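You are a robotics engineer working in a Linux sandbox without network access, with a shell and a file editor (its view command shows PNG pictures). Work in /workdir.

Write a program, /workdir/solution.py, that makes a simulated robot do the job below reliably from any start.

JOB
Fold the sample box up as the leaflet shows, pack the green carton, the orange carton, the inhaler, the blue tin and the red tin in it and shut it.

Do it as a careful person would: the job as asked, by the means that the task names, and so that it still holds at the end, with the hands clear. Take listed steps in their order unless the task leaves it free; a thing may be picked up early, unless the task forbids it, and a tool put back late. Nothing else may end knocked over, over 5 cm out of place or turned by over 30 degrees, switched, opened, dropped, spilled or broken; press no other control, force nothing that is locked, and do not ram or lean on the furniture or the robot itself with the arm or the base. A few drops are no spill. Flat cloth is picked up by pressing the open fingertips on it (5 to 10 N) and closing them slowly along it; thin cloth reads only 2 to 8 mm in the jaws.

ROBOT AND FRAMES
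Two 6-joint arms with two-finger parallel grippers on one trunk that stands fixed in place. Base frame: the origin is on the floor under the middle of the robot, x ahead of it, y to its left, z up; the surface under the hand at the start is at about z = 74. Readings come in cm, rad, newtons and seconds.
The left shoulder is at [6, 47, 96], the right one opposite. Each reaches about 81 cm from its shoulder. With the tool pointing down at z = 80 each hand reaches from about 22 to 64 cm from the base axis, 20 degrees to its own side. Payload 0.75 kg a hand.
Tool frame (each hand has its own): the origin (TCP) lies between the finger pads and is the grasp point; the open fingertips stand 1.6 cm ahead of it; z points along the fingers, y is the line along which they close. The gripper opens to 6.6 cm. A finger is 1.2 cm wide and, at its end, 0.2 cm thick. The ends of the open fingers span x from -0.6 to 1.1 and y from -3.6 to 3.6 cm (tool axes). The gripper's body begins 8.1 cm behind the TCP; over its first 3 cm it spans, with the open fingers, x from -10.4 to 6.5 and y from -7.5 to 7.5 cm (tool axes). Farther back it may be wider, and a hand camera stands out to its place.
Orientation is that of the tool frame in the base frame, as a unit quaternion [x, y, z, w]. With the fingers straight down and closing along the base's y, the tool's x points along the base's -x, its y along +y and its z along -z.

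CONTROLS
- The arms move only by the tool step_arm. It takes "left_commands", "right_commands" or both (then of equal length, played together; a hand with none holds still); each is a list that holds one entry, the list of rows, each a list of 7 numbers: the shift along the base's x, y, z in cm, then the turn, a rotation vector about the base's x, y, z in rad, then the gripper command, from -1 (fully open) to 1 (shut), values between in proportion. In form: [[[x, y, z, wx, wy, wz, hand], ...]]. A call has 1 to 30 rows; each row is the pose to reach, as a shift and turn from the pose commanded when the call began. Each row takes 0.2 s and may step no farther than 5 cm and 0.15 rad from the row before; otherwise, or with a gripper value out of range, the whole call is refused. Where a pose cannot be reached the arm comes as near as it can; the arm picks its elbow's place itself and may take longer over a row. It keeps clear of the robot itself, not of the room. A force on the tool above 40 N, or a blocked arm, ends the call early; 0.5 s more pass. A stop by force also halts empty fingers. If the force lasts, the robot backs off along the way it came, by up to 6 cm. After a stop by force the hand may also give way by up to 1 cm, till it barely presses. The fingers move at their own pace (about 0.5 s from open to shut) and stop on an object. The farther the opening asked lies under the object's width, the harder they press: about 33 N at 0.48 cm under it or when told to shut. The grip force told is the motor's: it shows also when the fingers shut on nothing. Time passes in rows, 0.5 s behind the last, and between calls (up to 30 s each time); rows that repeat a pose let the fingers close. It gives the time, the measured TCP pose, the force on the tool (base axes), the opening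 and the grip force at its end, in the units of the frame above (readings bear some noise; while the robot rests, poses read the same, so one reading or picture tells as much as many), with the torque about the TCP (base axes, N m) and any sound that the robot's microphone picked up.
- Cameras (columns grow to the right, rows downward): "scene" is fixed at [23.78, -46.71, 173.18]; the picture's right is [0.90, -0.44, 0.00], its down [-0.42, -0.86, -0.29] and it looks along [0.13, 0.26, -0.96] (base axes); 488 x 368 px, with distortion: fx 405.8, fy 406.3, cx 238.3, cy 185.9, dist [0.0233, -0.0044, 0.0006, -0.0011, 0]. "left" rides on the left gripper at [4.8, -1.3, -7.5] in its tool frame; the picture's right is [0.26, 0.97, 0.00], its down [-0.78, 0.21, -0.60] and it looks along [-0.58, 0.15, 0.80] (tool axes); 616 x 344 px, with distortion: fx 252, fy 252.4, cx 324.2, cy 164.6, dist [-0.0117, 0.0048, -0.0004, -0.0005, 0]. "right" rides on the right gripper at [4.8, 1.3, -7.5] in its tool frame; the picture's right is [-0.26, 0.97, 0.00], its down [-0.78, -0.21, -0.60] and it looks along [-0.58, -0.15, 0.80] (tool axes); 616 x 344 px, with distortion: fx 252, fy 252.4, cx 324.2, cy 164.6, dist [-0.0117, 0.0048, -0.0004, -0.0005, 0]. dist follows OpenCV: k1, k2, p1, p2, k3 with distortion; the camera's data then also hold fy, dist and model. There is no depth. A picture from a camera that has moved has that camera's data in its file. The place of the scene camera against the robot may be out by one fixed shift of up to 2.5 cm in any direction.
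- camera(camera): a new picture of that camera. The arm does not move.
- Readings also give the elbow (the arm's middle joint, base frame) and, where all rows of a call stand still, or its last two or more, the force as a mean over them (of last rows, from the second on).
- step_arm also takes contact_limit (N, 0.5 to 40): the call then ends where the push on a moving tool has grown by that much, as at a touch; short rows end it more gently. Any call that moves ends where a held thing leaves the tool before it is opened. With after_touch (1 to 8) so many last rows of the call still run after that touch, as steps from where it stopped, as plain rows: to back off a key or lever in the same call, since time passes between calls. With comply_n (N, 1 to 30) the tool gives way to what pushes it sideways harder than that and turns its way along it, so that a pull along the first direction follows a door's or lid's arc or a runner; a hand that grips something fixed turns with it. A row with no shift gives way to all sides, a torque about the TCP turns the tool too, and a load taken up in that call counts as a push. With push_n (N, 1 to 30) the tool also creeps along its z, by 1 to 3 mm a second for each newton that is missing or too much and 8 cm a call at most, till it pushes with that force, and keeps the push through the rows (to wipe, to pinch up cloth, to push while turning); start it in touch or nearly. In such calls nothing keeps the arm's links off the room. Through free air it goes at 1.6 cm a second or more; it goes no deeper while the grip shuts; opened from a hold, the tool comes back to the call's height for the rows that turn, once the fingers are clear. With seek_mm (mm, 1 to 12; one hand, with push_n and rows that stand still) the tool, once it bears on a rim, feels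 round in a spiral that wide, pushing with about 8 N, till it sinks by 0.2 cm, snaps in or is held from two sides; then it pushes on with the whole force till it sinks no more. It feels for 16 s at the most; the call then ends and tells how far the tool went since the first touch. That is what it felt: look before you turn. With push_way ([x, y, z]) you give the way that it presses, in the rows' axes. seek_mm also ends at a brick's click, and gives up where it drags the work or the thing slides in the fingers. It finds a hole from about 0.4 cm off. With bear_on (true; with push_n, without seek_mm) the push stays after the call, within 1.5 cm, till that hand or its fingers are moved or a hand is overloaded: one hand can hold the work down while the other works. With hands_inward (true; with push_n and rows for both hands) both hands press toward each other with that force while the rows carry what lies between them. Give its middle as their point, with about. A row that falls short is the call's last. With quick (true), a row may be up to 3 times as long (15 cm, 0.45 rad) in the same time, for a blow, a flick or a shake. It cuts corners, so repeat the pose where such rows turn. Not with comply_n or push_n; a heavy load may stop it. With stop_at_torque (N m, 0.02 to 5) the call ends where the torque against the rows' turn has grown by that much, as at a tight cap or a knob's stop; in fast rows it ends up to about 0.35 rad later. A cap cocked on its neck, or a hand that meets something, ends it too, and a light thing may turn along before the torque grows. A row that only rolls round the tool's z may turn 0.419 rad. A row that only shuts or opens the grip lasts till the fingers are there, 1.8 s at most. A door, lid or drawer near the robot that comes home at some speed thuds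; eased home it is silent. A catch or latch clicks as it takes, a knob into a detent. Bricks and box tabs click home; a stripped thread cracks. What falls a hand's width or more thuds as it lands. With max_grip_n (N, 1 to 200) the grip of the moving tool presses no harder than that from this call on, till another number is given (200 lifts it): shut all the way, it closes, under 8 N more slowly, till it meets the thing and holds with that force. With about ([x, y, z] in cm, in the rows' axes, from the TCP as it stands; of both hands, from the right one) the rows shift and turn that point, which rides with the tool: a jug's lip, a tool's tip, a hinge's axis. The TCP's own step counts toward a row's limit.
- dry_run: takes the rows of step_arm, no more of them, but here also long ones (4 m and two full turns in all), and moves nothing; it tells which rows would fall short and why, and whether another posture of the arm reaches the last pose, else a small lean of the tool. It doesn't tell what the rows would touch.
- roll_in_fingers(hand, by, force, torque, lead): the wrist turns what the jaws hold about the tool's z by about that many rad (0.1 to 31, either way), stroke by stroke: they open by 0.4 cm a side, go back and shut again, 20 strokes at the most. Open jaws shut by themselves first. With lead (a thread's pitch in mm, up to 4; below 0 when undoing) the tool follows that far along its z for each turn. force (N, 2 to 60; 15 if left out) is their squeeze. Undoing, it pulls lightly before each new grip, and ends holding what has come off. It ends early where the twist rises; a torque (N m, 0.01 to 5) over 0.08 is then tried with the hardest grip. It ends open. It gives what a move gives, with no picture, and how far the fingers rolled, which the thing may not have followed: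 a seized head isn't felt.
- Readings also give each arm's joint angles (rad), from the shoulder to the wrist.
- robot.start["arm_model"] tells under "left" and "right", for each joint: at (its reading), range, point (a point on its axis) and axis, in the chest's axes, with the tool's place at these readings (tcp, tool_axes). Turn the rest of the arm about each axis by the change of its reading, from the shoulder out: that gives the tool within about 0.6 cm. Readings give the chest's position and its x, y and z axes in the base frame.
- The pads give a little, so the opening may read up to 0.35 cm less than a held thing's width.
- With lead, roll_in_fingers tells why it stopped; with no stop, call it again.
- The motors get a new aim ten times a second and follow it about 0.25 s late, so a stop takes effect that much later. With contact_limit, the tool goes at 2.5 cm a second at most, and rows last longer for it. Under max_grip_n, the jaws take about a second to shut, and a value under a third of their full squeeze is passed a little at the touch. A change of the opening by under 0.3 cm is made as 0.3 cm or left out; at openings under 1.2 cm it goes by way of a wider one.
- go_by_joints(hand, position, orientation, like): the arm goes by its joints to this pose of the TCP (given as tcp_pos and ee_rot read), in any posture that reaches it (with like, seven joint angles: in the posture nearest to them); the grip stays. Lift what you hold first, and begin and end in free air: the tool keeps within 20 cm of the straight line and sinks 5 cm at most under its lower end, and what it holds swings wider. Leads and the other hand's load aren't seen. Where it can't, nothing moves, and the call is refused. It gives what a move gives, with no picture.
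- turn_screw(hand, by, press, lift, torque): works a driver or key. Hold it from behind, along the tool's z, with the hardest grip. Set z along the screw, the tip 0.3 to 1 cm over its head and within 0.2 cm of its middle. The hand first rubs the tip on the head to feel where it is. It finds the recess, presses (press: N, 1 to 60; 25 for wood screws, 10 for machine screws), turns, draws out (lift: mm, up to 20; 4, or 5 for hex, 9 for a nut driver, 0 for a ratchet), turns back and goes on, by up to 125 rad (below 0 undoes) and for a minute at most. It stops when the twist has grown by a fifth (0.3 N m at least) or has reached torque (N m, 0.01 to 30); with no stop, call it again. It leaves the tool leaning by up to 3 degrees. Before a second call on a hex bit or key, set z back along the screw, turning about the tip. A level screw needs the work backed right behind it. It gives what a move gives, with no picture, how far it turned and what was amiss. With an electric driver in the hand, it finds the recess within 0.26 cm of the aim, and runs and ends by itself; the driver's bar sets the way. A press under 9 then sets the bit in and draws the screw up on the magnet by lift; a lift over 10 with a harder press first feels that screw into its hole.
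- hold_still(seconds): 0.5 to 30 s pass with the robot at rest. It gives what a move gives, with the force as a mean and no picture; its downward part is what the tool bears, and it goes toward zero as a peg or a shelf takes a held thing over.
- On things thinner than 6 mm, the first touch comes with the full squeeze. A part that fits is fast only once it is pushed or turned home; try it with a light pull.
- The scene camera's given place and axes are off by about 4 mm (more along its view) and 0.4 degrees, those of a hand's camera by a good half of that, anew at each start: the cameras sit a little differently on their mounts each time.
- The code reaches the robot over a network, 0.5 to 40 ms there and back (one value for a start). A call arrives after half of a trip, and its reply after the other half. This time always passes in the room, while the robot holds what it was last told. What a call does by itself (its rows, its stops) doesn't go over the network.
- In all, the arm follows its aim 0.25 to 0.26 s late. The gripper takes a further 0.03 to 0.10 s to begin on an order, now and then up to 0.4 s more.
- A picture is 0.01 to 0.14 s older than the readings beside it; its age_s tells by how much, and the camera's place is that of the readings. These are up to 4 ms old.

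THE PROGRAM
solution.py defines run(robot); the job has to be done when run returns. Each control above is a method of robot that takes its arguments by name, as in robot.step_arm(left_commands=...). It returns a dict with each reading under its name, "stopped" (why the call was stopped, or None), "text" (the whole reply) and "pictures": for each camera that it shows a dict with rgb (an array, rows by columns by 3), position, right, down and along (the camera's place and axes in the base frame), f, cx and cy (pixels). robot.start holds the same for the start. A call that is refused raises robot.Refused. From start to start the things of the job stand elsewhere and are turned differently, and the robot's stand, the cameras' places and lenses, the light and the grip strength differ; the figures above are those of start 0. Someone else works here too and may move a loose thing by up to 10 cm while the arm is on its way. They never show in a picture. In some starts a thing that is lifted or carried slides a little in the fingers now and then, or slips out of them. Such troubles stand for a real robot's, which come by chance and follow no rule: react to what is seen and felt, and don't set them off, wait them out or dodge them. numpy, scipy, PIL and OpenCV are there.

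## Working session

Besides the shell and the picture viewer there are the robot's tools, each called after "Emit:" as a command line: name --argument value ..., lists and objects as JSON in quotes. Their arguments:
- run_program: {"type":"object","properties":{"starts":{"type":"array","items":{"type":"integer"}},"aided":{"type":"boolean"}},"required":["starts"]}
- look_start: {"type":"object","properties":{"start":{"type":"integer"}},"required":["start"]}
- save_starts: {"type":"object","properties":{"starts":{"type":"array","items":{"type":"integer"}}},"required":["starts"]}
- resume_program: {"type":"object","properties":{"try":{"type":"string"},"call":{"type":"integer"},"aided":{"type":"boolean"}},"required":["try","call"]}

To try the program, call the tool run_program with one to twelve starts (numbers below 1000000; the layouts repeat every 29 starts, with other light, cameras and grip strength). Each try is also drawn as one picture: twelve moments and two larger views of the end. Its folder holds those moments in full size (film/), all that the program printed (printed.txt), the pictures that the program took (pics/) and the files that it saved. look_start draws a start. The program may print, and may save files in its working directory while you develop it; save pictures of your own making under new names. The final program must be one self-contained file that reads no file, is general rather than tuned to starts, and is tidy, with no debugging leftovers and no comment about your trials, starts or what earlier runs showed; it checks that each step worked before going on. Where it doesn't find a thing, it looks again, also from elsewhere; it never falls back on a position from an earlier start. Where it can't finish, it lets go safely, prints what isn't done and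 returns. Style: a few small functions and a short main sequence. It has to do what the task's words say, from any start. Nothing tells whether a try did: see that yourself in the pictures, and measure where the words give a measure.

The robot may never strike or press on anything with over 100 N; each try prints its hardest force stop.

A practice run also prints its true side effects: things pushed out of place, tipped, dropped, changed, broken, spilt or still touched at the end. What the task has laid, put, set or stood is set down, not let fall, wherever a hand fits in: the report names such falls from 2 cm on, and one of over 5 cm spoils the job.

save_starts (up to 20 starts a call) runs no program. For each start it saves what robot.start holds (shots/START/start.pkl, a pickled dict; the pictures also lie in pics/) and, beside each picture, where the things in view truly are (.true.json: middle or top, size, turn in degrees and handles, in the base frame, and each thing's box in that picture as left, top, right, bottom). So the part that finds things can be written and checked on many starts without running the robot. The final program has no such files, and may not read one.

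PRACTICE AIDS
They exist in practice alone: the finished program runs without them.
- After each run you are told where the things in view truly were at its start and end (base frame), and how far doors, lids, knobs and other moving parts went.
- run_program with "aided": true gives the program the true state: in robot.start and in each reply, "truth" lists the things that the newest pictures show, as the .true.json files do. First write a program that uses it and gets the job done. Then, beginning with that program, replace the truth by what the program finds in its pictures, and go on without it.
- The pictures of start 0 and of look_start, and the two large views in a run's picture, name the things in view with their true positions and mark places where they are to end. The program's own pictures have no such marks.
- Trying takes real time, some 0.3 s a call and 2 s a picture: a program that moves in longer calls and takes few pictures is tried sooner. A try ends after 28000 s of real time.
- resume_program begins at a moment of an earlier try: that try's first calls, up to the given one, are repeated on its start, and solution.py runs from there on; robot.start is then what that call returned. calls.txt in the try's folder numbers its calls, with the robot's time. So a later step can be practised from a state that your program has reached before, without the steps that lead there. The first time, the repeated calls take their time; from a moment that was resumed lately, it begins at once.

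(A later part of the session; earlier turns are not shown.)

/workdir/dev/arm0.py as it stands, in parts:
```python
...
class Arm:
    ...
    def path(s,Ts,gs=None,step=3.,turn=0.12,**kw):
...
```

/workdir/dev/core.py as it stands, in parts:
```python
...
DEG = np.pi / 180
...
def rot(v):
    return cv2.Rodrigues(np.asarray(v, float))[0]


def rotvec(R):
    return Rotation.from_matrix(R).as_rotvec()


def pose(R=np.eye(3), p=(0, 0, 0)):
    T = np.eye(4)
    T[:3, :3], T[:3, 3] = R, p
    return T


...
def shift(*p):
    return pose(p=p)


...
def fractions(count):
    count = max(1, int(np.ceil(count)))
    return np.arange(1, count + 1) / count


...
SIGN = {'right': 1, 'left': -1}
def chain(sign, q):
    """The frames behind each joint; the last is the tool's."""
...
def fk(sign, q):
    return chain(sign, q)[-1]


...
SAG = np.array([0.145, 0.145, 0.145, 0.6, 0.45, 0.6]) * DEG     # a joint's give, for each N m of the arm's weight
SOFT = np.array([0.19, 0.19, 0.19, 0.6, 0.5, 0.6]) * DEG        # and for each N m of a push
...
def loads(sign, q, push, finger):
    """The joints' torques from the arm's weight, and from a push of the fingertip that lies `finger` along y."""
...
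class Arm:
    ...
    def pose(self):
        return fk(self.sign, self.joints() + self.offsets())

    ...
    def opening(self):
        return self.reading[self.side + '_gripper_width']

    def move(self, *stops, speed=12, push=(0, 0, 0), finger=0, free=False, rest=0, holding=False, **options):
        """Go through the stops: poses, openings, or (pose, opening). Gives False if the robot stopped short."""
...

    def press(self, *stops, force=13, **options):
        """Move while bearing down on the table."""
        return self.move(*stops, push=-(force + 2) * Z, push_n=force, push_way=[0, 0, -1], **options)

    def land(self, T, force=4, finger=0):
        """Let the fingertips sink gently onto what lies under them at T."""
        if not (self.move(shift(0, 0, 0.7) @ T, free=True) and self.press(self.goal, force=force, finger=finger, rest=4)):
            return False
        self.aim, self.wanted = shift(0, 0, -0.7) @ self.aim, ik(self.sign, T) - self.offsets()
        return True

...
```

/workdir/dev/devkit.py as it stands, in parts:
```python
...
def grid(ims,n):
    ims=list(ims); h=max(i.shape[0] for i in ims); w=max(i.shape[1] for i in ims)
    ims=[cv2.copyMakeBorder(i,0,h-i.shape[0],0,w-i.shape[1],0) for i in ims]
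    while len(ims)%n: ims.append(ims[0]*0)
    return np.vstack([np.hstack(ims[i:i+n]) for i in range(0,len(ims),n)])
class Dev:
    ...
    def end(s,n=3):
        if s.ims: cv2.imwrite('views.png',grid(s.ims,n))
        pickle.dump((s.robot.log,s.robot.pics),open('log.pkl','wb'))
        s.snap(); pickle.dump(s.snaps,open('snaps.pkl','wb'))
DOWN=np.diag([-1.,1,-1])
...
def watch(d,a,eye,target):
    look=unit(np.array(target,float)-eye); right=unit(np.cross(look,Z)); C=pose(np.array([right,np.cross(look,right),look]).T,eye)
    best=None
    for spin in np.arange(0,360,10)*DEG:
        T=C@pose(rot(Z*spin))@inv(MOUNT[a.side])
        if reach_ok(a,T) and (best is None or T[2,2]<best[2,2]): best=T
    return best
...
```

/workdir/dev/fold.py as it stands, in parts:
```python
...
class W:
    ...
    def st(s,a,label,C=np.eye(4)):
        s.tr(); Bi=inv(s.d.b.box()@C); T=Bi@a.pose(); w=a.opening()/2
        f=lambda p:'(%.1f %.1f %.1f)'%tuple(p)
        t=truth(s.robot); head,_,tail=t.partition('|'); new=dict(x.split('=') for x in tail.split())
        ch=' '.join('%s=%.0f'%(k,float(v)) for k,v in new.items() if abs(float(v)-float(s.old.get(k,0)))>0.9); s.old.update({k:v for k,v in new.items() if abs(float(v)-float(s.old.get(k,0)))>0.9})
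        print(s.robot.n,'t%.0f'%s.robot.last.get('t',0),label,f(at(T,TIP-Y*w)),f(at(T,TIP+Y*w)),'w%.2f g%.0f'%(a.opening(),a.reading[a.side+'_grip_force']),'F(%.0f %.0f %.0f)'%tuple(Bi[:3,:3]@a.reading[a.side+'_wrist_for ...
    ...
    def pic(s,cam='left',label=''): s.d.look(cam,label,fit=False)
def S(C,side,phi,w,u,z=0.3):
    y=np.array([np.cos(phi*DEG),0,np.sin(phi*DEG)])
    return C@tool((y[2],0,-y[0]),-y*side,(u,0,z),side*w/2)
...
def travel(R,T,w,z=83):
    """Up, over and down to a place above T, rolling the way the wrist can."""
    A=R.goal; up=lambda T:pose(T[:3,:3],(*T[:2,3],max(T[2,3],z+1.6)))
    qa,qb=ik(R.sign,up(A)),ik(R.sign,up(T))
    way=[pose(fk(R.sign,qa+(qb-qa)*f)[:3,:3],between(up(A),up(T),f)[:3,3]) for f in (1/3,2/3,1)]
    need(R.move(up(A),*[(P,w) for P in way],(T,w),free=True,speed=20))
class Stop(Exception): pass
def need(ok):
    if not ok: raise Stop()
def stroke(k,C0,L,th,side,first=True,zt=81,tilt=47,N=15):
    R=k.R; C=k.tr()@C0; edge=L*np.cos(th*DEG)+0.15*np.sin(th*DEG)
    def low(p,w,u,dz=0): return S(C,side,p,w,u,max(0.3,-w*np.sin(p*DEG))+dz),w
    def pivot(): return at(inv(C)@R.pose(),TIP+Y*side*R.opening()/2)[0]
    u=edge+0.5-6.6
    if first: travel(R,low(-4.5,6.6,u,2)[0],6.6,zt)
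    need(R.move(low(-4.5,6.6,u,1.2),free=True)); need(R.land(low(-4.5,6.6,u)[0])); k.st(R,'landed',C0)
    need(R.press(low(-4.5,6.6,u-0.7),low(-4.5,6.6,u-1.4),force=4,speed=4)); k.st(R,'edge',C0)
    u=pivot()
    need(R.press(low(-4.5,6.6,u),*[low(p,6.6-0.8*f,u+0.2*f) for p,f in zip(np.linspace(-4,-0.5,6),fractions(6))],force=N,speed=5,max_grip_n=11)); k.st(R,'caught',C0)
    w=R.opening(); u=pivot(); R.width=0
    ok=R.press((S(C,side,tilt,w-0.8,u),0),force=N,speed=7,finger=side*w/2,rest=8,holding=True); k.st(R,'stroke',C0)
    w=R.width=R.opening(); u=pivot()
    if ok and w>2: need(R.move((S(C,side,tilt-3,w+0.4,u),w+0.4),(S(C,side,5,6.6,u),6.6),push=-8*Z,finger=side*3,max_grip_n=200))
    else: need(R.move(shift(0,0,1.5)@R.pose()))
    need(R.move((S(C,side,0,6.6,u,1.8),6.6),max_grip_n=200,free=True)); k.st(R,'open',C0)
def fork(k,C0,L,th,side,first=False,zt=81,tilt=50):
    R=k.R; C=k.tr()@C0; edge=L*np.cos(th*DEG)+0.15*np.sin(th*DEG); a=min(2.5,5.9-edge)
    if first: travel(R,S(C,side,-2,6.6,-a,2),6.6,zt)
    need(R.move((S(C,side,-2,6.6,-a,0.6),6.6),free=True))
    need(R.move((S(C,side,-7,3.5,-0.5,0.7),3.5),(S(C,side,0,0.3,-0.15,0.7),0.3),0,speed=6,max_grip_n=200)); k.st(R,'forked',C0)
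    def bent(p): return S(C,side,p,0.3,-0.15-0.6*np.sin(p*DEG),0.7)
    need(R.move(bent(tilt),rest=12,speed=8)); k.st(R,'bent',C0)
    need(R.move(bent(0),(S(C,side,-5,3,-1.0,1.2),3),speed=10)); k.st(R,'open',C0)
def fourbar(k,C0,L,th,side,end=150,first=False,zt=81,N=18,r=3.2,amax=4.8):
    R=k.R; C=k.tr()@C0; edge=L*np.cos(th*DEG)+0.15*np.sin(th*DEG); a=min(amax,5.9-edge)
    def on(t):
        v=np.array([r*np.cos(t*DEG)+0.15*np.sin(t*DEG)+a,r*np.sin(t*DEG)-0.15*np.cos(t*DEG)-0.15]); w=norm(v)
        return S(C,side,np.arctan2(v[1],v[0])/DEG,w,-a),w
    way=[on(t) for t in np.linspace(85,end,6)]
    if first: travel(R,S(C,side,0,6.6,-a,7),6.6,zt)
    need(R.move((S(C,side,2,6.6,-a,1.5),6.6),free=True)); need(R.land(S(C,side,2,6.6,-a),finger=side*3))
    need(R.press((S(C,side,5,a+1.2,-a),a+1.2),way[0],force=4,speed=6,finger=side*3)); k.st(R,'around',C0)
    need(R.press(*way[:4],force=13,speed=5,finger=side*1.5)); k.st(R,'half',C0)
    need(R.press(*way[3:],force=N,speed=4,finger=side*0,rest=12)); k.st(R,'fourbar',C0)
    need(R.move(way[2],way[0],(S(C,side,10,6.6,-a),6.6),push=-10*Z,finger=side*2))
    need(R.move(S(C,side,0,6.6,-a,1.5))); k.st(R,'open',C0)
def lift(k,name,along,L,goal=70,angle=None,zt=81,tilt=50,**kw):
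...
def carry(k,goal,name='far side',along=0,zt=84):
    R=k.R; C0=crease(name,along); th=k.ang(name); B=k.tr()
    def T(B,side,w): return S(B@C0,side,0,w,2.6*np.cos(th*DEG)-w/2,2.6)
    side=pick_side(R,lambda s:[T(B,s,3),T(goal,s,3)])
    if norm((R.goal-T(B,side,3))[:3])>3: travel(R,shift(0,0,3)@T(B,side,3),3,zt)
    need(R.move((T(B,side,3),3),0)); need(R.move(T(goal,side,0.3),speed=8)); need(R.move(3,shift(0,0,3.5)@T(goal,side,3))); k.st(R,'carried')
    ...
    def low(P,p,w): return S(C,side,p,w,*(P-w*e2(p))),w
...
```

```bash
cd /workdir; r=$(ls -d runs/* | tail -1); echo $r; cat $r/log.txt
```

```text
runs/063_start5
resumed at 333
337 t495 landed (4.2 -0.2 -0.1) (-2.4 -0.2 0.4) w6.58 g0 F(0 -1 17) [37.1, -12.3, 74.2] 0  front=90 top=82 inner=97 flap=26 FBE=70 FW=1 NBE=65 NW=1
338 t496 edge (4.0 -0.4 -0.1) (-2.6 -0.2 0.4) w6.60 g0 F(7 -4 7) [37.1, -12.3, 74.2] 0  
339 t498 caught (3.7 -0.4 0.1) (-2.2 -0.4 0.2) w5.94 g0 F(1 -6 19) [37.1, -12.3, 74.2] 0  
340 t501 stroke (0.0 -0.6 0.8) (-0.4 -0.6 0.4) w0.57 g2 F(2 -4 7) [37.1, -12.4, 74.2] 0  flap=127
342 t505 open (6.3 -0.2 1.1) (-0.3 -0.2 1.1) w6.58 g0 F(-1 7 -6) [37.1, -12.4, 74.1] 0  flap=65
347 t512 landed (4.3 -0.1 -0.0) (-2.2 -0.1 0.5) w6.53 g0 F(-2 -2 10) [37.1, -12.4, 74.1] 0  FS=90
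348 t513 edge (4.2 -0.1 -0.1) (-2.4 -0.2 0.4) w6.60 g1 F(13 3 5) [36.9, -12.3, 74.2] -1  
349 t520 caught (4.4 -0.0 0.2) (-2.0 -0.2 0.3) w6.44 g9 F(9 2 15) [36.9, -12.3, 74.2] -1  FW=4
350 t524 stroke (-1.5 -0.2 0.7) (-1.5 -0.2 0.7) w0.00 g14 F(1 0 4) [36.9, -12.4, 74.2] -2  FW=12
352 t527 open (5.2 0.5 1.7) (-1.4 0.4 1.7) w6.58 g0 F(-8 -3 2) [36.9, -12.4, 74.2] -2  
355 t530 landed (4.2 -0.1 -0.1) (-2.3 -0.1 0.4) w6.53 g0 F(-1 -1 12) [36.9, -12.4, 74.2] -2  
356 t531 edge (4.2 -0.0 -0.1) (-2.4 -0.2 0.4) w6.60 g0 F(12 5 4) [36.7, -12.3, 74.2] -3  
357 t538 caught (4.2 0.0 0.2) (-2.2 -0.1 0.2) w6.40 g10 F(9 3 15) [36.7, -12.3, 74.2] -3  FW=16
358 t542 stroke (1.7 0.2 3.5) (-0.7 0.1 0.9) w3.48 g9 F(3 -1 16) [36.4, -12.3, 74.2] -4  FW=81
  ! 359 stopped in row 3 (right hand): the force on the tool passed its limit at 40 N (t []
STOP
```

```bash
cd /workdir; python - <<'E'
s=open('dev/fold.py').read()
s=s.replace('''    if ok and w>2: need(R.move((S(C,side,tilt-3,w+0.4,u),w+0.4),(S(C,side,5,6.6,u),6.6),push=-8*Z,finger=side*3,max_grip_n=200))''','''    if ok and w>2: need(R.move((S(C,side,tilt-3,w+0.4,u,0.9),w+0.4),(S(C,side,5,6.6,u,1),6.6),max_grip_n=200))''')
s=s.replace('''    need(R.move(way[2],way[0],(S(C,side,10,6.6,-a),6.6),push=-10*Z,finger=side*2))''','''    need(R.move(*[(shift(0,0,0.5)@T,w) for T,w in (way[2],way[0],(S(C,side,10,6.6,-a),6.6))]))''')
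open('dev/fold.py','w').write(s)
E
cat > solution.py <<'E'
import sys; sys.path.insert(0,'/workdir/dev')
from fold import *
def run(robot):
    k=W(robot,'063_start5')
    try:
        for n in ('far wing','near wing'):
            lift(k,n,-20.1,4.06,goal=90,zt=81,end=172,r=2.8,N=13); k.pic()
        k.pic('scene')
    except Stop: print('STOP')
    finally: k.d.end()
E
```

```text
(no output)
```

Emit:
resume_program --try "063_start5" --call 352 --aided true

```text
start 5: the program ran to its end; ended at 581 s after 23 calls; force stops 0; side effects: none; picture: runs/064_start5/film.png
truly, at the start (base frame, cm): sample box middle [37.1, -15.0, 74.1], turned -174.0 degrees; green carton middle [53.1, 24.6, 75.8], turned -61.0 degrees; sample box inside top [37.1, -15.2, 74.3], turned -174.0 degrees; orange carton middle [47.3, 21.4, 75.8], turned -61.0 degrees; inhaler middle [41.5, 17.7, 75.8], turned -61.0 degrees; blue tin middle [33.6, 18.1, 75.8], turned -61.0 degrees; red tin middle [37.1, 11.6, 75.8], turned -61.0 degrees; sample box front wall middle [36.0, -5.5, 74.1], turned to -0.0 degrees (shut 90.0, open 0.0); sample box wall top middle [35.7, -2.7, 74.1], turned to -0.0 degrees (shut 90.0, open 0.0); sample box inner wall middle [35.4, 0.0, 74.1], turned to 0.0 degrees (shut 90.0, open 0.0); sample box right front ear middle [24.5, -6.6, 74.1], turned to -0.0 degrees (shut 90.0, open 0.0); sample box right side middle [25.5, -16.3, 74.1], turned to 0.0 degrees (shut 90.0, open 0.0); sample box left front ear middle [47.5, -4.1, 74.1], turned to -0.0 degrees (shut 90.0, open 0.0); sample box left side middle [48.6, -13.8, 74.1], turned to 0.0 degrees (shut 90.0, open 0.0); sample box back wall middle [38.2, -24.6, 74.1], turned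 to -0.0 degrees (shut 90.0, open 0.0); sample box right back ear middle [26.6, -25.8, 74.1], turned to 0.0 degrees (shut 90.0, open 0.0)
truly, at the end (base frame, cm): sample box middle [34.8, -12.2, 74.2], turned 173.0 degrees; green carton middle [53.1, 24.6, 75.8], turned -61.0 degrees; sample box inside top [34.8, -12.4, 74.3], turned 173.0 degrees; orange carton middle [47.3, 21.4, 75.8], turned -61.0 degrees; blue tin middle [33.6, 18.1, 75.8], turned -61.0 degrees; red tin middle [37.1, 11.6, 75.8], turned -61.0 degrees; sample box right lid wing middle [22.0, -29.8, 74.2], turned to 1.1 degrees (shut 90.0, open 0.0); sample box lid middle [32.5, -30.8, 74.2], turned to -0.0 degrees (shut 90.0, open 0.0); sample box lid flap middle [31.6, -38.2, 76.0], turned to 65.0 degrees (shut 90.0, open 0.0); sample box right back ear middle [27.2, -19.3, 76.6], turned to 65.0 degrees (shut 90.0, open 0.0); sample box wall top middle [35.7, -5.4, 79.1], turned to 82.1 degrees (shut 90.0, open 0.0); sample box back wall middle [33.6, -21.7, 74.2], turned to -0.0 degrees (shut 90.0, open 0.0); sample box inner wall middle [35.6, -5.8, 76.7], turned to 97.0 degrees (shut 90.0, open 0.0); sample box front wall middle [35.7, -5.1, 76.6], turned to 89.5 degrees (shut 90.0, open 0.0); sample box left lid wing middle [40.9, -32.1, 76.0], turned to 97.1 degrees (shut 90.0, open 0.0); sample box right side middle [25.7, -11.0, 76.6], turned to 88.9 degrees (shut 90.0, open 0.0)
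truly, parts that move: sample box front wall turns from 90 (shut) to 0 (open) degrees: -0 at the start, -0 to 89.5 on the way, 89.5 at the end; sample box wall top turns from 90 (shut) to 0 (open) degrees: -0 at the start, -0 to 82.1 on the way, 82.1 at the end; sample box inner wall turns from 90 (shut) to 0 (open) degrees: 0 at the start, 0 to 97.1 on the way, 97 at the end; sample box right front ear turns from 90 (shut) to 0 (open) degrees: -0 at the start, -0 to -0 on the way, -0 at the end; sample box right side turns from 90 (shut) to 0 (open) degrees: 0 at the start, 0 to 88.9 on the way, 88.9 at the end; sample box left front ear turns from 90 (shut) to 0 (open) degrees: -0 at the start, -0 to -0 on the way, -0 at the end; sample box left side turns from 90 (shut) to 0 (open) degrees: 0 at the start, 0 to 89.5 on the way, 89.4 at the end; sample box back wall turns from 90 (shut) to 0 (open) degrees: -0 at the start, -0.1 to 0.4 on the way, -0 at the end
```

```bash
cd /workdir; r=$(ls -d runs/* | tail -1); echo $r; cat $r/log.txt
```

```text
runs/064_start5
resumed at 352
356 t532 landed (4.2 -0.1 -0.1) (-2.2 -0.1 0.5) w6.50 g0 F(-2 -2 11) [36.9, -12.4, 74.2] -2  front=90 top=82 inner=97 flap=65 FS=90 FBE=70 FW=12 NBE=65
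357 t533 edge (4.1 -0.1 -0.1) (-2.5 -0.2 0.4) w6.60 g0 F(11 3 4) [36.7, -12.3, 74.1] -3  NW=1
358 t540 caught (4.0 -0.1 0.2) (-2.4 -0.2 0.2) w6.44 g9 F(10 2 15) [36.7, -12.3, 74.2] -3  FW=16
359 t544 stroke (2.8 0.2 3.0) (0.3 0.1 0.4) w3.59 g11 F(2 1 20) [36.0, -11.9, 74.2] -7  FW=66
361 t547 open (6.7 0.8 1.4) (0.1 0.2 1.4) w6.58 g0 F(-7 -2 2) [36.0, -11.9, 74.2] -6  FW=38
363 t556 forked (0.4 0.2 0.9) (0.2 0.2 0.9) w0.23 g12 F(5 1 -2) [35.8, -12.0, 74.2] -6  FW=88
364 t560 bent (-0.2 0.5 0.8) (-0.3 0.5 0.7) w0.23 g12 F(2 2 4) [36.0, -12.1, 74.2] -7  FW=138
365 t563 open (1.9 0.2 0.8) (-1.1 0.3 1.1) w2.99 g0 F(-6 -3 2) [35.3, -12.3, 74.2] -4  FW=76
369 t569 around (0.0 -0.0 2.8) (-5.0 0.0 0.3) w5.66 g0 F(-3 -1 14) [35.4, -12.3, 74.2] -4  FW=105
370 t570 half (-2.0 -0.1 2.2) (-4.8 -0.0 0.4) w3.38 g0 F(6 2 12) [35.4, -12.3, 74.2] -5  FW=139
371 t575 fourbar (-2.8 -0.1 0.7) (-4.9 -0.1 0.3) w2.11 g0 F(-0 -1 17) [35.2, -12.3, 74.2] -5  FW=172
373 t579 open (3.1 0.4 1.7) (-3.5 0.1 1.7) w6.60 g0 F(-6 -3 1) [34.8, -12.2, 74.2] -7  FW=97
  ! 375  ["right hand out of reach, approached as far as the arm can: row 9 (row 9: the arm would meet the robot's body; short by 2.6 cm and 0.017 rad)"]
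STOP
```

```bash
cd /workdir; cat > solution.py <<'E'
import sys; sys.path.insert(0,'/workdir/dev')
from fold import *
def run(robot):
    k=W(robot,'064_start5')
    try:
        travel(k.L,pose(DOWN,(32,15,102)),6.6,92)
        carry(k,pose(rot(Z*6*DEG),(37.5,-13,74)))
        travel(k.R,pose(DOWN,(38,-36,90)),6.6,86)
        travel(k.L,watch(k.d,k.L,np.array([36,3,102.]),(38,-30,74)),6.6,92); k.pic()
        for n in ('near wing',):
            lift(k,n,-20.1,4.06,goal=90,zt=81,end=172,r=2.8,N=13); k.pic()
        travel(k.R,pose(DOWN,(38,-46,95)),6.6,86); k.pic('right'); k.pic()
        k.pic('scene')
    except Stop: print('STOP')
    finally: k.d.end()
E
```

```text
(no output)
```

Emit:
resume_program --try "064_start5" --call 374 --aided true

```text
start 5: the program ran to its end; ended at 657 s after 43 calls; force stops 0; side effects: none; picture: runs/065_start5/film.png
truly, at the start (base frame, cm): sample box middle [37.1, -15.0, 74.1], turned -174.0 degrees; green carton middle [53.1, 24.6, 75.8], turned -61.0 degrees; sample box inside top [37.1, -15.2, 74.3], turned -174.0 degrees; orange carton middle [47.3, 21.4, 75.8], turned -61.0 degrees; inhaler middle [41.5, 17.7, 75.8], turned -61.0 degrees; blue tin middle [33.6, 18.1, 75.8], turned -61.0 degrees; red tin middle [37.1, 11.6, 75.8], turned -61.0 degrees; sample box front wall middle [36.0, -5.5, 74.1], turned to -0.0 degrees (shut 90.0, open 0.0); sample box wall top middle [35.7, -2.7, 74.1], turned to -0.0 degrees (shut 90.0, open 0.0); sample box inner wall middle [35.4, 0.0, 74.1], turned to 0.0 degrees (shut 90.0, open 0.0); sample box right front ear middle [24.5, -6.6, 74.1], turned to -0.0 degrees (shut 90.0, open 0.0); sample box right side middle [25.5, -16.3, 74.1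], turned to 0.0 degrees (shut 90.0, open 0.0); sample box left front ear middle [47.5, -4.1, 74.1], turned to -0.0 degrees (shut 90.0, open 0.0); sample box left side middle [48.6, -13.8, 74.1], turned to 0.0 degrees (shut 90.0, open 0.0); sample box back wall middle [38.2, -24.6, 74.1], turned to -0.0 degrees (shut 90.0, open 0.0); sample box right back ear middle [26.6, -25.8, 74.1], turned to 0.0 degrees (shut 90.0, open 0.0)
truly, at the end (base frame, cm): sample box middle [34.7, -13.9, 74.2], turned -178.0 degrees; green carton middle [53.1, 24.6, 75.8], turned -61.0 degrees; sample box inside top [34.7, -14.1, 74.3], turned -178.0 degrees; orange carton middle [47.3, 21.4, 75.8], turned -61.0 degrees; blue tin middle [33.6, 18.1, 75.8], turned -61.0 degrees; red tin middle [37.1, 11.6, 75.8], turned -61.0 degrees; sample box right lid wing middle [24.9, -33.4, 74.2], turned to 0.3 degrees (shut 90.0, open 0.0); sample box lid middle [35.4, -32.6, 74.1], turned to 0.0 degrees (shut 90.0, open 0.0); sample box lid flap middle [35.8, -40.1, 76.0], turned to 64.8 degrees (shut 90.0, open 0.0); sample box right back ear middle [28.3, -22.2, 76.6], turned to 65.0 degrees (shut 90.0, open 0.0); sample box back wall middle [35.1, -23.6, 74.2], turned to -0.0 degrees (shut 90.0, open 0.0); sample box wall top middle [34.4, -7.1, 79.1], turned to 82.2 degrees (shut 90.0, open 0.0); sample box left lid wing middle [43.9, -32.6, 76.0], turned to 96.8 degrees (shut 90.0, open 0.0); sample box front wall middle [34.4, -6.8, 76.6], turned to 89.5 degrees (shut 90.0, open 0.0); sample box inner wall middle [34.4, -7.5, 76.7], turned to 96.9 degrees (shut 90.0, open 0.0); sample box right side middle [25.5, -14.3, 76.6], turned to 88.9 degrees (shut 90.0, open 0.0)
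truly, parts that move: sample box front wall turns from 90 (shut) to 0 (open) degrees: -0 at the start, -0 to 89.5 on the way, 89.5 at the end; sample box wall top turns from 90 (shut) to 0 (open) degrees: -0 at the start, -0 to 82.2 on the way, 82.2 at the end; sample box inner wall turns from 90 (shut) to 0 (open) degrees: 0 at the start, 0 to 97.1 on the way, 96.9 at the end; sample box right front ear turns from 90 (shut) to 0 (open) degrees: -0 at the start, -0 to -0 on the way, -0 at the end; sample box right side turns from 90 (shut) to 0 (open) degrees: 0 at the start, 0 to 88.9 on the way, 88.9 at the end; sample box left front ear turns from 90 (shut) to 0 (open) degrees: -0 at the start, -0 to -0 on the way, -0 at the end; sample box left side turns from 90 (shut) to 0 (open) degrees: 0 at the start, 0 to 89.5 on the way, 89.4 at the end; sample box back wall turns from 90 (shut) to 0 (open) degrees: -0 at the start, -0.1 to -0 on the way, -0 at the end
```

```bash
cd /workdir; r=$(ls -d runs/* | tail -1); echo $r; cat $r/log.txt
```

```text
runs/065_start5
resumed at 373
378 t590 carried (10.9 0.1 6.3) (7.9 0.1 6.3) w2.99 g0 F(2 2 -5) [36.7, -13.1, 74.2] 6  front=90 top=82 inner=97 FS=89 FBE=70 FW=97 NS=89 NBE=65
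385 t605 landed (-1.7 0.1 0.5) (4.8 0.1 0.0) w6.58 g0 F(-2 -2 4) [36.7, -13.1, 74.2] 6  flap=65 NW=1
386 t606 edge (-1.7 0.0 0.2) (4.8 0.1 -0.1) w6.60 g1 F(19 2 30) [36.7, -13.1, 74.2] 6  
387 t608 caught (-1.2 0.2 0.2) (4.6 0.2 0.2) w5.79 g0 F(6 3 21) [36.7, -13.1, 74.2] 6  
388 t612 stroke (0.1 0.3 0.3) (0.1 0.3 0.3) w0.00 g4 F(6 2 12) [36.1, -13.4, 74.2] 5  
390 t615 open (0.2 -0.0 0.6) (6.8 0.0 0.6) w6.60 g0 F(-5 -2 -5) [36.1, -13.3, 74.2] 5  
393 t618 landed (-1.8 0.1 0.5) (4.7 0.1 0.1) w6.60 g0 F(-2 -0 4) [36.1, -13.3, 74.2] 5  
394 t619 edge (-1.8 0.1 0.2) (4.8 0.1 -0.1) w6.60 g0 F(18 1 29) [36.1, -13.3, 74.2] 5  
395 t622 caught (-1.3 0.2 0.2) (4.4 0.2 0.2) w5.71 g0 F(5 2 20) [36.1, -13.3, 74.2] 5  
396 t625 stroke (0.0 0.4 0.3) (0.0 0.4 0.3) w0.00 g0 F(4 1 14) [35.5, -13.6, 74.2] 4  
398 t628 open (0.3 -0.2 0.4) (6.9 -0.1 0.5) w6.60 g0 F(-5 -3 -5) [35.5, -13.6, 74.2] 5  
401 t631 landed (-1.8 0.2 0.5) (4.8 0.2 0.1) w6.60 g0 F(1 -0 4) [35.5, -13.6, 74.2] 5  
402 t632 edge (-1.8 0.2 0.3) (4.8 0.2 -0.1) w6.60 g0 F(20 1 30) [35.5, -13.6, 74.2] 5  
403 t635 caught (-1.5 0.3 0.2) (4.2 0.3 0.2) w5.69 g0 F(4 4 18) [35.4, -13.6, 74.2] 5  
404 t638 stroke (-0.4 0.5 0.2) (-0.4 0.5 0.2) w0.00 g12 F(6 2 21) [34.8, -13.8, 74.2] 3  
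406 t642 open (-0.3 0.2 0.3) (6.3 0.3 0.3) w6.60 g0 F(-7 -2 -1) [35.2, -13.6, 74.2] 3  
409 t645 landed (-1.8 0.0 0.5) (4.8 0.0 0.0) w6.60 g0 F(-2 -0 5) [35.2, -13.6, 74.2] 3  
410 t646 edge (-1.8 -0.1 0.3) (4.7 -0.0 -0.0) w6.60 g0 F(18 1 30) [35.2, -13.6, 74.2] 3  
411 t648 caught (-1.3 0.0 0.3) (4.5 0.0 0.2) w5.82 g0 F(5 3 19) [35.2, -13.6, 74.2] 3  
412 t652 stroke (0.0 0.2 0.3) (0.0 0.2 0.3) w0.00 g11 F(5 1 8) [34.7, -13.9, 74.2] 2  
414 t655 open (-0.2 -0.1 0.7) (6.3 -0.0 0.7) w6.53 g0 F(-7 -4 -5) [34.7, -13.9, 74.2] 2  
  ! 416  ["right hand out of reach, approached as far as the arm can: row 1 (row 1: the arm would meet the robot's body; short by 0.4 cm and 0.0 rad)"]
STOP
```

```bash
cd /workdir; python - <<'E'
s=open('dev/core.py').read()
s=s.replace('''    def press(self, *stops, force=13, **options):
        """Move while bearing down on the table."""
        return self.move(*stops, push=-(force + 2) * Z, push_n=force''','''    def press(self, *stops, force=13, rub=0, **options):
        """Move while bearing down on the table; rub is the push that it takes to slide."""
        return self.move(*stops, push=rub - (force + 2) * Z, push_n=force''')
open('dev/core.py','w').write(s)
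s=open('dev/fold.py').read()
s=s.replace('''low(-4.5,6.6,u-0.7),low(-4.5,6.6,u-1.4),force=4,speed=4))''','''low(-4.5,6.6,u-0.4),low(-4.5,6.6,u-0.8),force=4,speed=3,rub=-6*C[:3,0],finger=-side*3.3,rest=1))''')
open('dev/fold.py','w').write(s)
E
cat > solution.py <<'E'
import sys; sys.path.insert(0,'/workdir/dev')
from fold import *
def run(robot):
    k=W(robot,'065_start5')
    try:
        for n in ('near wing',):
            lift(k,n,-20.1,4.06,goal=90,zt=81,end=172,r=2.8,N=13); k.pic()
        travel(k.R,pose(DOWN,(38,-46,95)),6.6,86); k.pic('right'); k.pic()
        k.pic('scene')
    except Stop: print('STOP')
    finally: k.d.end()
E
```

```text
(no output)
```

Emit:
resume_program --try "065_start5" --call 381 --aided true

```text
start 5: the program ran to its end; ended at 620 s after 13 calls; force stops 1, the hardest at 40 N; side effects: none; picture: runs/066_start5/film.png
truly, at the start (base frame, cm): sample box middle [37.1, -15.0, 74.1], turned -174.0 degrees; green carton middle [53.1, 24.6, 75.8], turned -61.0 degrees; sample box inside top [37.1, -15.2, 74.3], turned -174.0 degrees; orange carton middle [47.3, 21.4, 75.8], turned -61.0 degrees; inhaler middle [41.5, 17.7, 75.8], turned -61.0 degrees; blue tin middle [33.6, 18.1, 75.8], turned -61.0 degrees; red tin middle [37.1, 11.6, 75.8], turned -61.0 degrees; sample box front wall middle [36.0, -5.5, 74.1], turned to -0.0 degrees (shut 90.0, open 0.0); sample box wall top middle [35.7, -2.7, 74.1], turned to -0.0 degrees (shut 90.0, open 0.0); sample box inner wall middle [35.4, 0.0, 74.1], turned to 0.0 degrees (shut 90.0, open 0.0); sample box right front ear middle [24.5, -6.6, 74.1], turned to -0.0 degrees (shut 90.0, open 0.0); sample box right side middle [25.5, -16.3, 74.1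], turned to 0.0 degrees (shut 90.0, open 0.0); sample box left front ear middle [47.5, -4.1, 74.1], turned to -0.0 degrees (shut 90.0, open 0.0); sample box left side middle [48.6, -13.8, 74.1], turned to 0.0 degrees (shut 90.0, open 0.0); sample box back wall middle [38.2, -24.6, 74.1], turned to -0.0 degrees (shut 90.0, open 0.0); sample box right back ear middle [26.6, -25.8, 74.1], turned to 0.0 degrees (shut 90.0, open 0.0)
truly, at the end (base frame, cm): sample box middle [36.8, -13.1, 74.2], turned -173.0 degrees; green carton middle [53.1, 24.6, 75.8], turned -61.0 degrees; sample box inside top [36.8, -13.2, 74.3], turned -173.0 degrees; orange carton middle [47.3, 21.4, 75.8], turned -61.0 degrees; blue tin middle [33.6, 18.1, 75.8], turned -61.0 degrees; red tin middle [37.1, 11.6, 75.8], turned -61.0 degrees; sample box right lid wing middle [28.7, -33.2, 75.0], turned to 26.8 degrees (shut 90.0, open 0.0); sample box lid middle [38.9, -31.7, 74.1], turned to 0.0 degrees (shut 90.0, open 0.0); sample box lid flap middle [39.8, -39.1, 76.0], turned to 65.0 degrees (shut 90.0, open 0.0); sample box right back ear middle [31.0, -21.8, 76.6], turned to 65.0 degrees (shut 90.0, open 0.0); sample box back wall middle [37.9, -22.6, 74.2], turned to -0.0 degrees (shut 90.0, open 0.0); sample box wall top middle [36.0, -6.3, 79.1], turned to 82.1 degrees (shut 90.0, open 0.0); sample box left lid wing middle [47.4, -31.0, 76.0], turned to 97.0 degrees (shut 90.0, open 0.0); sample box inner wall middle [36.0, -6.6, 76.7], turned to 97.0 degrees (shut 90.0, open 0.0); sample box front wall middle [35.9, -5.9, 76.6], turned to 89.5 degrees (shut 90.0, open 0.0); sample box right side middle [27.6, -14.1, 76.6], turned to 88.9 degrees (shut 90.0, open 0.0)
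truly, parts that move: sample box front wall turns from 90 (shut) to 0 (open) degrees: -0 at the start, -0 to 89.5 on the way, 89.5 at the end; sample box wall top turns from 90 (shut) to 0 (open) degrees: -0 at the start, -0 to 82.1 on the way, 82.1 at the end; sample box inner wall turns from 90 (shut) to 0 (open) degrees: 0 at the start, 0 to 97 on the way, 97 at the end; sample box right front ear turns from 90 (shut) to 0 (open) degrees: -0 at the start, -0 to -0 on the way, -0 at the end; sample box right side turns from 90 (shut) to 0 (open) degrees: 0 at the start, 0 to 88.9 on the way, 88.9 at the end; sample box left front ear turns from 90 (shut) to 0 (open) degrees: -0 at the start, -0 to 89.6 on the way, 89.6 at the end; sample box left side turns from 90 (shut) to 0 (open) degrees: 0 at the start, 0 to 89.4 on the way, 89.4 at the end; sample box back wall turns from 90 (shut) to 0 (open) degrees: -0 at the start, -0.1 to -0 on the way, -0 at the end
```

```bash
cd /workdir; r=$(ls -d runs/* | tail -1); echo $r; cat $r/log.txt
```

```text
runs/066_start5
resumed at 380
384 t605 landed (-1.7 0.1 0.5) (4.8 0.1 0.0) w6.58 g0 F(-1 -1 5) [36.7, -13.1, 74.2] 6  front=90 top=82 inner=97 flap=65 FW=97 NS=89 NBE=65 NW=1
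385 t606 edge (-2.7 -0.0 0.6) (3.9 -0.2 -0.0) w6.60 g1 F(7 2 8) [36.9, -12.9, 74.2] 7  
386 t608 caught (-2.3 -0.0 0.3) (3.8 -0.1 0.2) w6.08 g6 F(8 1 21) [36.9, -12.9, 74.2] 7  NW=2
387 t612 stroke (-0.5 0.1 1.3) (0.1 0.1 2.0) w0.91 g0 F(0 0 3) [36.8, -13.1, 74.2] 7  FBE=70 NW=27
389 t615 open (-0.6 -0.1 2.2) (6.0 -0.2 2.2) w6.60 g0 F(-6 -2 -4) [36.8, -13.1, 74.2] 7  
392 t618 landed (-2.1 0.1 0.5) (4.4 0.1 -0.0) w6.60 g0 F(-0 0 7) [36.8, -13.1, 74.2] 7  FFE=90
  ! 393 stopped in row 3 (right hand): the force on the tool passed its limit at 40 N (t []
STOP
```

```bash
cd /workdir; python - <<'E'
s=open('dev/fold.py').read()
a=s.index("    need(R.move(low(-4.5,6.6,u,1.2)"); b=s.index("    w=R.opening(); u=pivot(); R.width=0")
s=s[:a]+'''    if th<9:
        need(R.move(low(-4.5,6.6,u,1.2),free=True)); need(R.land(low(-4.5,6.6,u)[0])); k.st(R,'landed',C0)
        need(R.press(low(-4.5,6.6,u-0.4),low(-4.5,6.6,u-0.8),force=4,speed=3,rub=-5*C[:3,0],finger=-side*3.3,rest=1)); k.st(R,'edge',C0)
        u=pivot()
        need(R.press(low(-4.5,6.6,u),*[low(p,6.6-0.8*f,u+0.2*f) for p,f in zip(np.linspace(-4,-0.5,6),fractions(6))],force=N,speed=5,max_grip_n=11)); k.st(R,'caught',C0)
    else:
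        need(R.move(low(-0.5,6.6,u,1.2),free=True)); need(R.land(low(-0.5,6.6,u)[0],finger=side*3.3)); k.st(R,'landed',C0)
        u=pivot()
        need(R.press(low(0,6.6,u),low(1,5.9,u),force=N,speed=3,max_grip_n=11,finger=side*3.3,rest=2)); k.st(R,'caught',C0)
'''+s[b:]
open('dev/fold.py','w').write(s)
E
sed -i "s/065_start5/066_start5/" solution.py
```

```text
(no output)
```

Emit:
resume_program --try "066_start5" --call 390 --aided true

```text
start 5: the program ran to its end; ended at 626 s after 7 calls; force stops 1, the hardest at 40 N; side effects: ws box lid is still touched; ws box right dust is still touched; picture: runs/067_start5/film.png
truly, at the start (base frame, cm): sample box middle [37.1, -15.0, 74.1], turned -174.0 degrees; green carton middle [53.1, 24.6, 75.8], turned -61.0 degrees; sample box inside top [37.1, -15.2, 74.3], turned -174.0 degrees; orange carton middle [47.3, 21.4, 75.8], turned -61.0 degrees; inhaler middle [41.5, 17.7, 75.8], turned -61.0 degrees; blue tin middle [33.6, 18.1, 75.8], turned -61.0 degrees; red tin middle [37.1, 11.6, 75.8], turned -61.0 degrees; sample box front wall middle [36.0, -5.5, 74.1], turned to -0.0 degrees (shut 90.0, open 0.0); sample box wall top middle [35.7, -2.7, 74.1], turned to -0.0 degrees (shut 90.0, open 0.0); sample box inner wall middle [35.4, 0.0, 74.1], turned to 0.0 degrees (shut 90.0, open 0.0); sample box right front ear middle [24.5, -6.6, 74.1], turned to -0.0 degrees (shut 90.0, open 0.0); sample box right side middle [25.5, -16.3, 74.1], turned to 0.0 degrees (shut 90.0, open 0.0); sample box left front ear middle [47.5, -4.1, 74.1], turned to -0.0 degrees (shut 90.0, open 0.0); sample box left side middle [48.6, -13.8, 74.1], turned to 0.0 degrees (shut 90.0, open 0.0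); sample box back wall middle [38.2, -24.6, 74.1], turned to -0.0 degrees (shut 90.0, open 0.0); sample box right back ear middle [26.6, -25.8, 74.1], turned to 0.0 degrees (shut 90.0, open 0.0)
truly, at the end (base frame, cm): sample box middle [36.7, -12.9, 74.2], turned -172.0 degrees; green carton middle [53.1, 24.6, 75.8], turned -61.0 degrees; sample box inside top [36.7, -13.1, 74.3], turned -172.0 degrees; orange carton middle [47.3, 21.4, 75.8], turned -61.0 degrees; inhaler middle [41.5, 17.7, 75.8], turned -61.0 degrees; blue tin middle [33.6, 18.1, 75.8], turned -61.0 degrees; red tin middle [37.1, 11.6, 75.8], turned -61.0 degrees; sample box right lid wing middle [30.1, -33.0, 75.9], turned to 71.9 degrees (shut 90.0, open 0.0); sample box lid middle [39.3, -31.5, 74.1], turned to 0.1 degrees (shut 90.0, open 0.0); sample box lid flap middle [40.3, -38.9, 76.0], turned to 64.9 degrees (shut 90.0, open 0.0); sample box right back ear middle [31.2, -21.7, 76.6], turned to 65.0 degrees (shut 90.0, open 0.0); sample box back wall middle [38.0, -22.5, 74.2], turned to -0.1 degrees (shut 90.0, open 0.0); sample box wall top middle [35.8, -6.1, 79.1], turned to 82.1 degrees (shut 90.0, open 0.0); sample box left lid wing middle [47.7, -30.6, 76.0], turned to 96.9 degrees (shut 90.0, open 0.0); sample box inner wall middle [35.8, -6.5, 76.7], turned to 97.0 degrees (shut 90.0, open 0.0); sample box front wall middle [35.7, -5.8, 76.6], turned to 89.5 degrees (shut 90.0, open 0.0)
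truly, parts that move: sample box front wall turns from 90 (shut) to 0 (open) degrees: -0 at the start, -0 to 89.5 on the way, 89.5 at the end; sample box wall top turns from 90 (shut) to 0 (open) degrees: -0 at the start, -0 to 82.1 on the way, 82.1 at the end; sample box inner wall turns from 90 (shut) to 0 (open) degrees: 0 at the start, 0 to 97 on the way, 97 at the end; sample box right front ear turns from 90 (shut) to 0 (open) degrees: -0 at the start, -0 to -0 on the way, -0 at the end; sample box right side turns from 90 (shut) to 0 (open) degrees: 0 at the start, 0 to 88.9 on the way, 88.9 at the end; sample box left front ear turns from 90 (shut) to 0 (open) degrees: -0 at the start, -0 to -0 on the way, -0 at the end; sample box left side turns from 90 (shut) to 0 (open) degrees: 0 at the start, 0 to 0 on the way, 0 at the end; sample box back wall turns from 90 (shut) to 0 (open) degrees: -0 at the start, -0.1 to -0 on the way, -0.1 at the end
```

```bash
cd /workdir; r=$(ls -d runs/* | tail -1); echo $r; cat $r/log.txt
```

```text
runs/067_start5
resumed at 389
393 t620 landed (-2.0 0.2 0.2) (4.6 0.1 0.2) w6.60 g0 F(-2 -0 6) [36.8, -13.1, 74.2] 7  front=90 top=82 inner=97 flap=65 FW=97 NBE=65 NW=27
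394 t622 caught (-2.3 0.3 0.2) (3.6 0.3 0.3) w5.95 g0 F(5 2 23) [36.7, -13.1, 74.2] 7  
395 t626 stroke (-0.4 0.3 0.6) (1.5 0.3 2.7) w2.83 g9 F(7 2 20) [36.7, -12.9, 74.2] 8  NW=85
  ! 396 stopped in row 2 (right hand): the force on the tool passed its limit at 40 N (t []
STOP
```

```bash
cd /workdir; cat > dev/obs.py <<'E'
import pickle,sys,glob
sys.path.insert(0,'/workdir/dev')
from devkit import *
from scipy.optimize import least_squares
# chains of consecutive calls without creep or stop
chains=[]
for run in sorted(glob.glob('runs/0[2-6]*')):
    try: log,_=pickle.load(open(run+'/log.pkl','rb'))
    except Exception: continue
    for side in SIGN:
        cur=[];T=np.eye(4)
        for e in log:
            if len(e)!=4: break
            n,name,kw,r=e
            if name!='step_arm' or side+'_commands' not in kw: continue
            bad=r['stopped'] or 'reach' in r['text'] or 'push_n' in kw or 'comply_n' in kw
            row=np.array(kw[side+'_commands'][0][-1])
            if bad:
                if len(cur)>1: chains.append((run,side,cur))
                cur=[];T=np.eye(4)
                if 'reach' in r['text']: continue
            else: T=pose(rot(row[3:6])@T[:3,:3],T[:3,3]+row[:3])
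            cur.append((n,T,np.delete(r[side+'_joint angles'],2),np.array(r[side+'_wrist_force']),np.array(r[side+'_moment'])))
        if len(cur)>1: chains.append((run,side,cur))
print(len(chains),sum(len(c[2]) for c in chains))
def terms(sign,q,F,M):
    Fr=[shift(6,-47*sign,96)]+chain(sign,q); p=np.array([T[:3,3] for T in Fr])
    axes=np.array([T[:3,:3]@a for T,a in zip(Fr,(Z*sign,Y,Y,Z*sign,Y,Z*sign))])
    return loads(sign,q,np.zeros(3),0)[0],(axes*(np.cross(p[6]-p[:6],F)/100+M)).sum(1)
data=[[(T,q,*terms(SIGN[s],q,F,M),SIGN[s]) for n,T,q,F,M in c] for _,s,c in chains]
def res(x):
    out=[]
    for c in data:
        A=[fk(s,q-x[:6]*DEG*w-x[6:]*DEG*t) for T,q,w,t,s in c]
        for i in range(1,len(c)):
            dp=A[i][:3,3]-A[i-1][:3,3]-(c[i][0][:3,3]-c[i-1][0][:3,3])
            dr=rotvec((A[i][:3,:3]@A[i-1][:3,:3].T)@(c[i][0][:3,:3]@c[i-1][0][:3,:3].T).T)/DEG
            out.append(np.r_[dp,dr*0.3])
    return np.array(out)
x0=np.r_[SAG,SOFT]/DEG
print(np.median(np.abs(res(x0)),0),np.percentile(np.abs(res(x0)),90,0))
r=least_squares(lambda x:res(x).ravel(),x0,loss='soft_l1',f_scale=0.1,max_nfev=8)
np.set_printoptions(precision=3)
print(r.x); e=res(r.x); print(np.median(np.abs(e),0),np.percentile(np.abs(e),90,0),np.percentile(np.abs(e),98,0))
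E
time python dev/obs.py
```

```text
114 1342
[0.21 0.2  0.27 0.16 0.18 0.06] [0.79 0.65 1.1  0.5  0.62 0.22]
[ 0.145 -0.047  0.5    0.93  -0.443  3.511  0.249  0.278 -0.001  0.505  0.021  2.754]
[0.158 0.136 0.214 0.079 0.091 0.06 ] [0.453 0.373 0.846 0.233 0.28  0.171] [0.785 0.572 1.47  0.378 0.413 0.327]
real	0m16.297s
user	0m16.657s
sys	0m0.162s
```

```bash
cd /workdir; cat >> dev/obs.py <<'E'
E
python - <<'E'
src=open('/workdir/dev/obs.py').read().split('def res(x)')[0]
exec(src)
np.set_printoptions(precision=3)
# per chain: T0 such that residual small; regress per joint on differences
rows=[[] for _ in range(6)]
for (run,s,c),d in zip(chains,data):
    for i in range(1,len(d)):
        T0,q0,w0,t0,sg=d[i-1]; T1,q1,w1,t1,_=d[i]
        A0=fk(sg,q0-SAG*w0-SOFT*t0)
        A1=pose(T1[:3,:3]@T0[:3,:3].T@A0[:3,:3],A0[:3,3]+T1[:3,3]-T0[:3,3])
        if norm(rotvec(T1[:3,:3]@T0[:3,:3].T))>0.3 or norm(T1[:3,3]-T0[:3,3])>6 or q1[4]<0.5 or q0[4]<0.5: continue
        dq=(ik(sg,A1)-q1)-(ik(sg,A0)-q0)
        if np.abs(dq).max()>0.2: continue
        for j in range(6): rows[j].append((dq[j]/DEG,(t1-t0)[j],(w1-w0)[j]))
import cv2
ims=[]
for j in range(6):
    a=np.array(rows[j]); k=np.linalg.lstsq(a[:,1:2],a[:,0],rcond=None)[0]; e=a[:,0]-a[:,1:2]@k
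    print(j,len(a),k,np.median(np.abs(e)),np.percentile(np.abs(e),90),a[:,0].std(),a[:,1].std())
    im=np.full((300,300,3),255,np.uint8); sx=np.percentile(np.abs(a[:,1]),98); sy=np.percentile(np.abs(a[:,0]),98)
    for y,x,_ in a: cv2.circle(im,(int(150+x/sx*140),int(150-y/sy*140)),1,(0,0,0),-1)
    cv2.putText(im,'%d %.1fNm %.1fdeg'%(j,sx,sy),(2,14),0,.5,(0,0,255)); ims.append(im)
cv2.imwrite('m.png',grid(ims,3))
E
```

```text
114 1342
0 781 [-0.345] 0.13559814162474382 0.39929194037122395 0.3154063316830068 0.5385862351780469
1 781 [-0.204] 0.29082375489708495 1.2244576423069313 0.9545511580143143 3.183201107090791
2 781 [-0.152] 0.19650671369600375 0.6069836246956688 0.5632557396188226 2.842162513896988
3 781 [-0.612] 0.1590027841160005 0.49230636790265897 0.35614024451175375 0.2532083745038834
4 781 [-0.039] 0.21376118053304471 0.7028520674810315 0.4263695976122837 1.6877808590472072
5 781 [-2.087] 0.17561340563442165 0.6068842800305839 0.44242295885080674 0.08577153386872946
```

View /workdir/m.png

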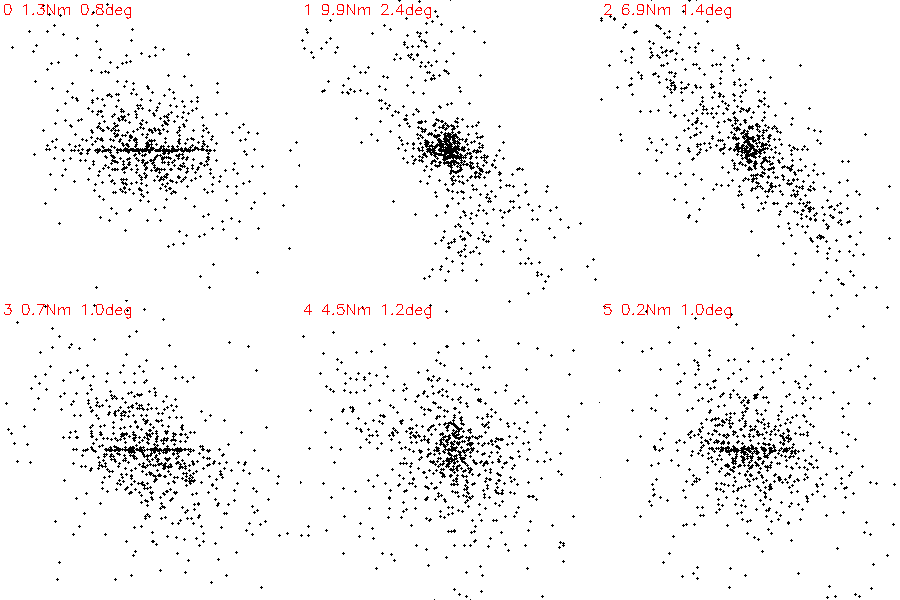

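```bash
cd /workdir; python - <<'E'
src=open('/workdir/dev/obs.py').read().split('def res(x)')[0]
exec(src)
np.set_printoptions(precision=3)
def jac(sign,q):
    Fr=[shift(6,-47*sign,96)]+chain(sign,q); p=np.array([T[:3,3] for T in Fr])
    axes=np.array([T[:3,:3]@a for T,a in zip(Fr,(Z*sign,Y,Y,Z*sign,Y,Z*sign))])
    return np.cross(axes,p[6]-p[:6])/100,axes
S=[]
for (run,s,c),d in zip(chains,data):
    for i in range(1,len(d)):
        T0,q0,w0,t0,sg=d[i-1]; T1,q1,w1,t1,_=d[i]
        A0=fk(sg,q0-SAG*w0)
        A1=pose(T1[:3,:3]@T0[:3,:3].T@A0[:3,:3],A0[:3,3]+T1[:3,3]-T0[:3,3])
        if norm(rotvec(T1[:3,:3]@T0[:3,:3].T))>0.15 or norm(T1[:3,3]-T0[:3,3])>3 or q1[4]<0.5 or q0[4]<0.5: continue
        dq=(ik(sg,A1)-q1+SAG*w1)-(ik(sg,A0)-q0+SAG*w0)
        if np.abs(dq).max()>0.2: continue
        S.append((dq/DEG,*jac(sg,q1),c[i][3]-c[i-1][3],c[i][4]-c[i-1][4]))
print(len(S))
dq,Jv,Jw,dF,dM=(np.array(v) for v in zip(*S))
print('dF sd',dF.std(0),'dM',dM.std(0))
def report(name,G):
    A=(G*dq[:,None,:]); 
    for tgt,sl in ((dF,slice(0,3)),(dM,slice(3,6))):
        if A.shape[1]<=sl.start: continue
        a=A[:,sl].reshape(-1,6); y=tgt.ravel()
        k=least_squares(lambda k:a@k-y,np.zeros(6),loss='soft_l1',f_scale=np.abs(y).mean()*0.2).x
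        print(name,'FM'[sl.start//3],k,'med',np.median(np.abs(a@k-y)).round(3),'p90',np.percentile(np.abs(a@k-y),90).round(3))
J=np.concatenate([Jv,Jw],2)
report('full',np.linalg.pinv(J))
report('force only',np.linalg.pinv(Jv))
for lam in (0.02,0.05,0.1,0.2):
    report('damp%g'%lam,np.linalg.inv(J.transpose(0,2,1)@J+lam**2*np.eye(6))@J.transpose(0,2,1))
E
```

```text
114 1342
615
dF sd [6.374 5.178 6.619] dM [0.2   0.332 0.082]
full F [-1.073 -2.112 -1.558  0.096  0.721  0.066] med 1.728 p90 6.662
full M [-0.224 -0.006 -0.02  -0.009 -0.191 -0.016] med 0.071 p90 0.321
force only F [-1.053 -3.028 -3.827 -1.061 -2.826  0.   ] med 1.834 p90 6.231
damp0.02 F [-1.081 -2.161 -1.604  0.102  0.692  0.066] med 1.719 p90 6.648
damp0.02 M [-0.226 -0.005 -0.021 -0.01  -0.195 -0.017] med 0.071 p90 0.321
damp0.05 F [-1.104 -2.386 -1.824  0.118  0.537  0.07 ] med 1.703 p90 6.583
damp0.05 M [-0.232 -0.001 -0.029 -0.015 -0.213 -0.021] med 0.072 p90 0.322
damp0.1 F [-1.112 -2.929 -2.505  0.074  0.037  0.133] med 1.729 p90 6.41
damp0.1 M [-0.244  0.011 -0.062 -0.034 -0.26  -0.032] med 0.073 p90 0.321
damp0.2 F [-1.362 -4.443 -4.833 -0.23  -0.863  0.315] med 1.806 p90 6.225
damp0.2 M [-0.232  0.049 -0.232 -0.087 -0.373 -0.062] med 0.073 p90 0.318
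```

```bash
cd /workdir; python - <<'E'
s=open('dev/fold.py').read()
a=s.index("    if ok and w>2: need(R.move((S(C,side,tilt-3"); b=s.index("def fork(")
s=s[:a]+'''    need(R.move((S(C,side,tilt,min(6.6,w+0.6),u,1.5),min(6.6,w+0.6)),(S(C,side,tilt-5,6.6,u,2.5),6.6),max_grip_n=200,free=True))
    need(R.move((S(C,side,0,6.6,u,2),6.6),free=True)); k.st(R,'open',C0)
'''+s[b:]
s=s.replace("(shift(0,0,0.5)@T,w) for T,w in (way[2]","(shift(0,0,1.2)@T,w) for T,w in (way[4],way[2]")
s=s.replace("need(R.move(S(C,side,0,6.6,-a,1.5))); k.st(R,'open',C0)","need(R.move(S(C,side,0,6.6,-a,2),free=True)); k.st(R,'open',C0)")
open('dev/fold.py','w').write(s)
E
```

```text
(no output)
```

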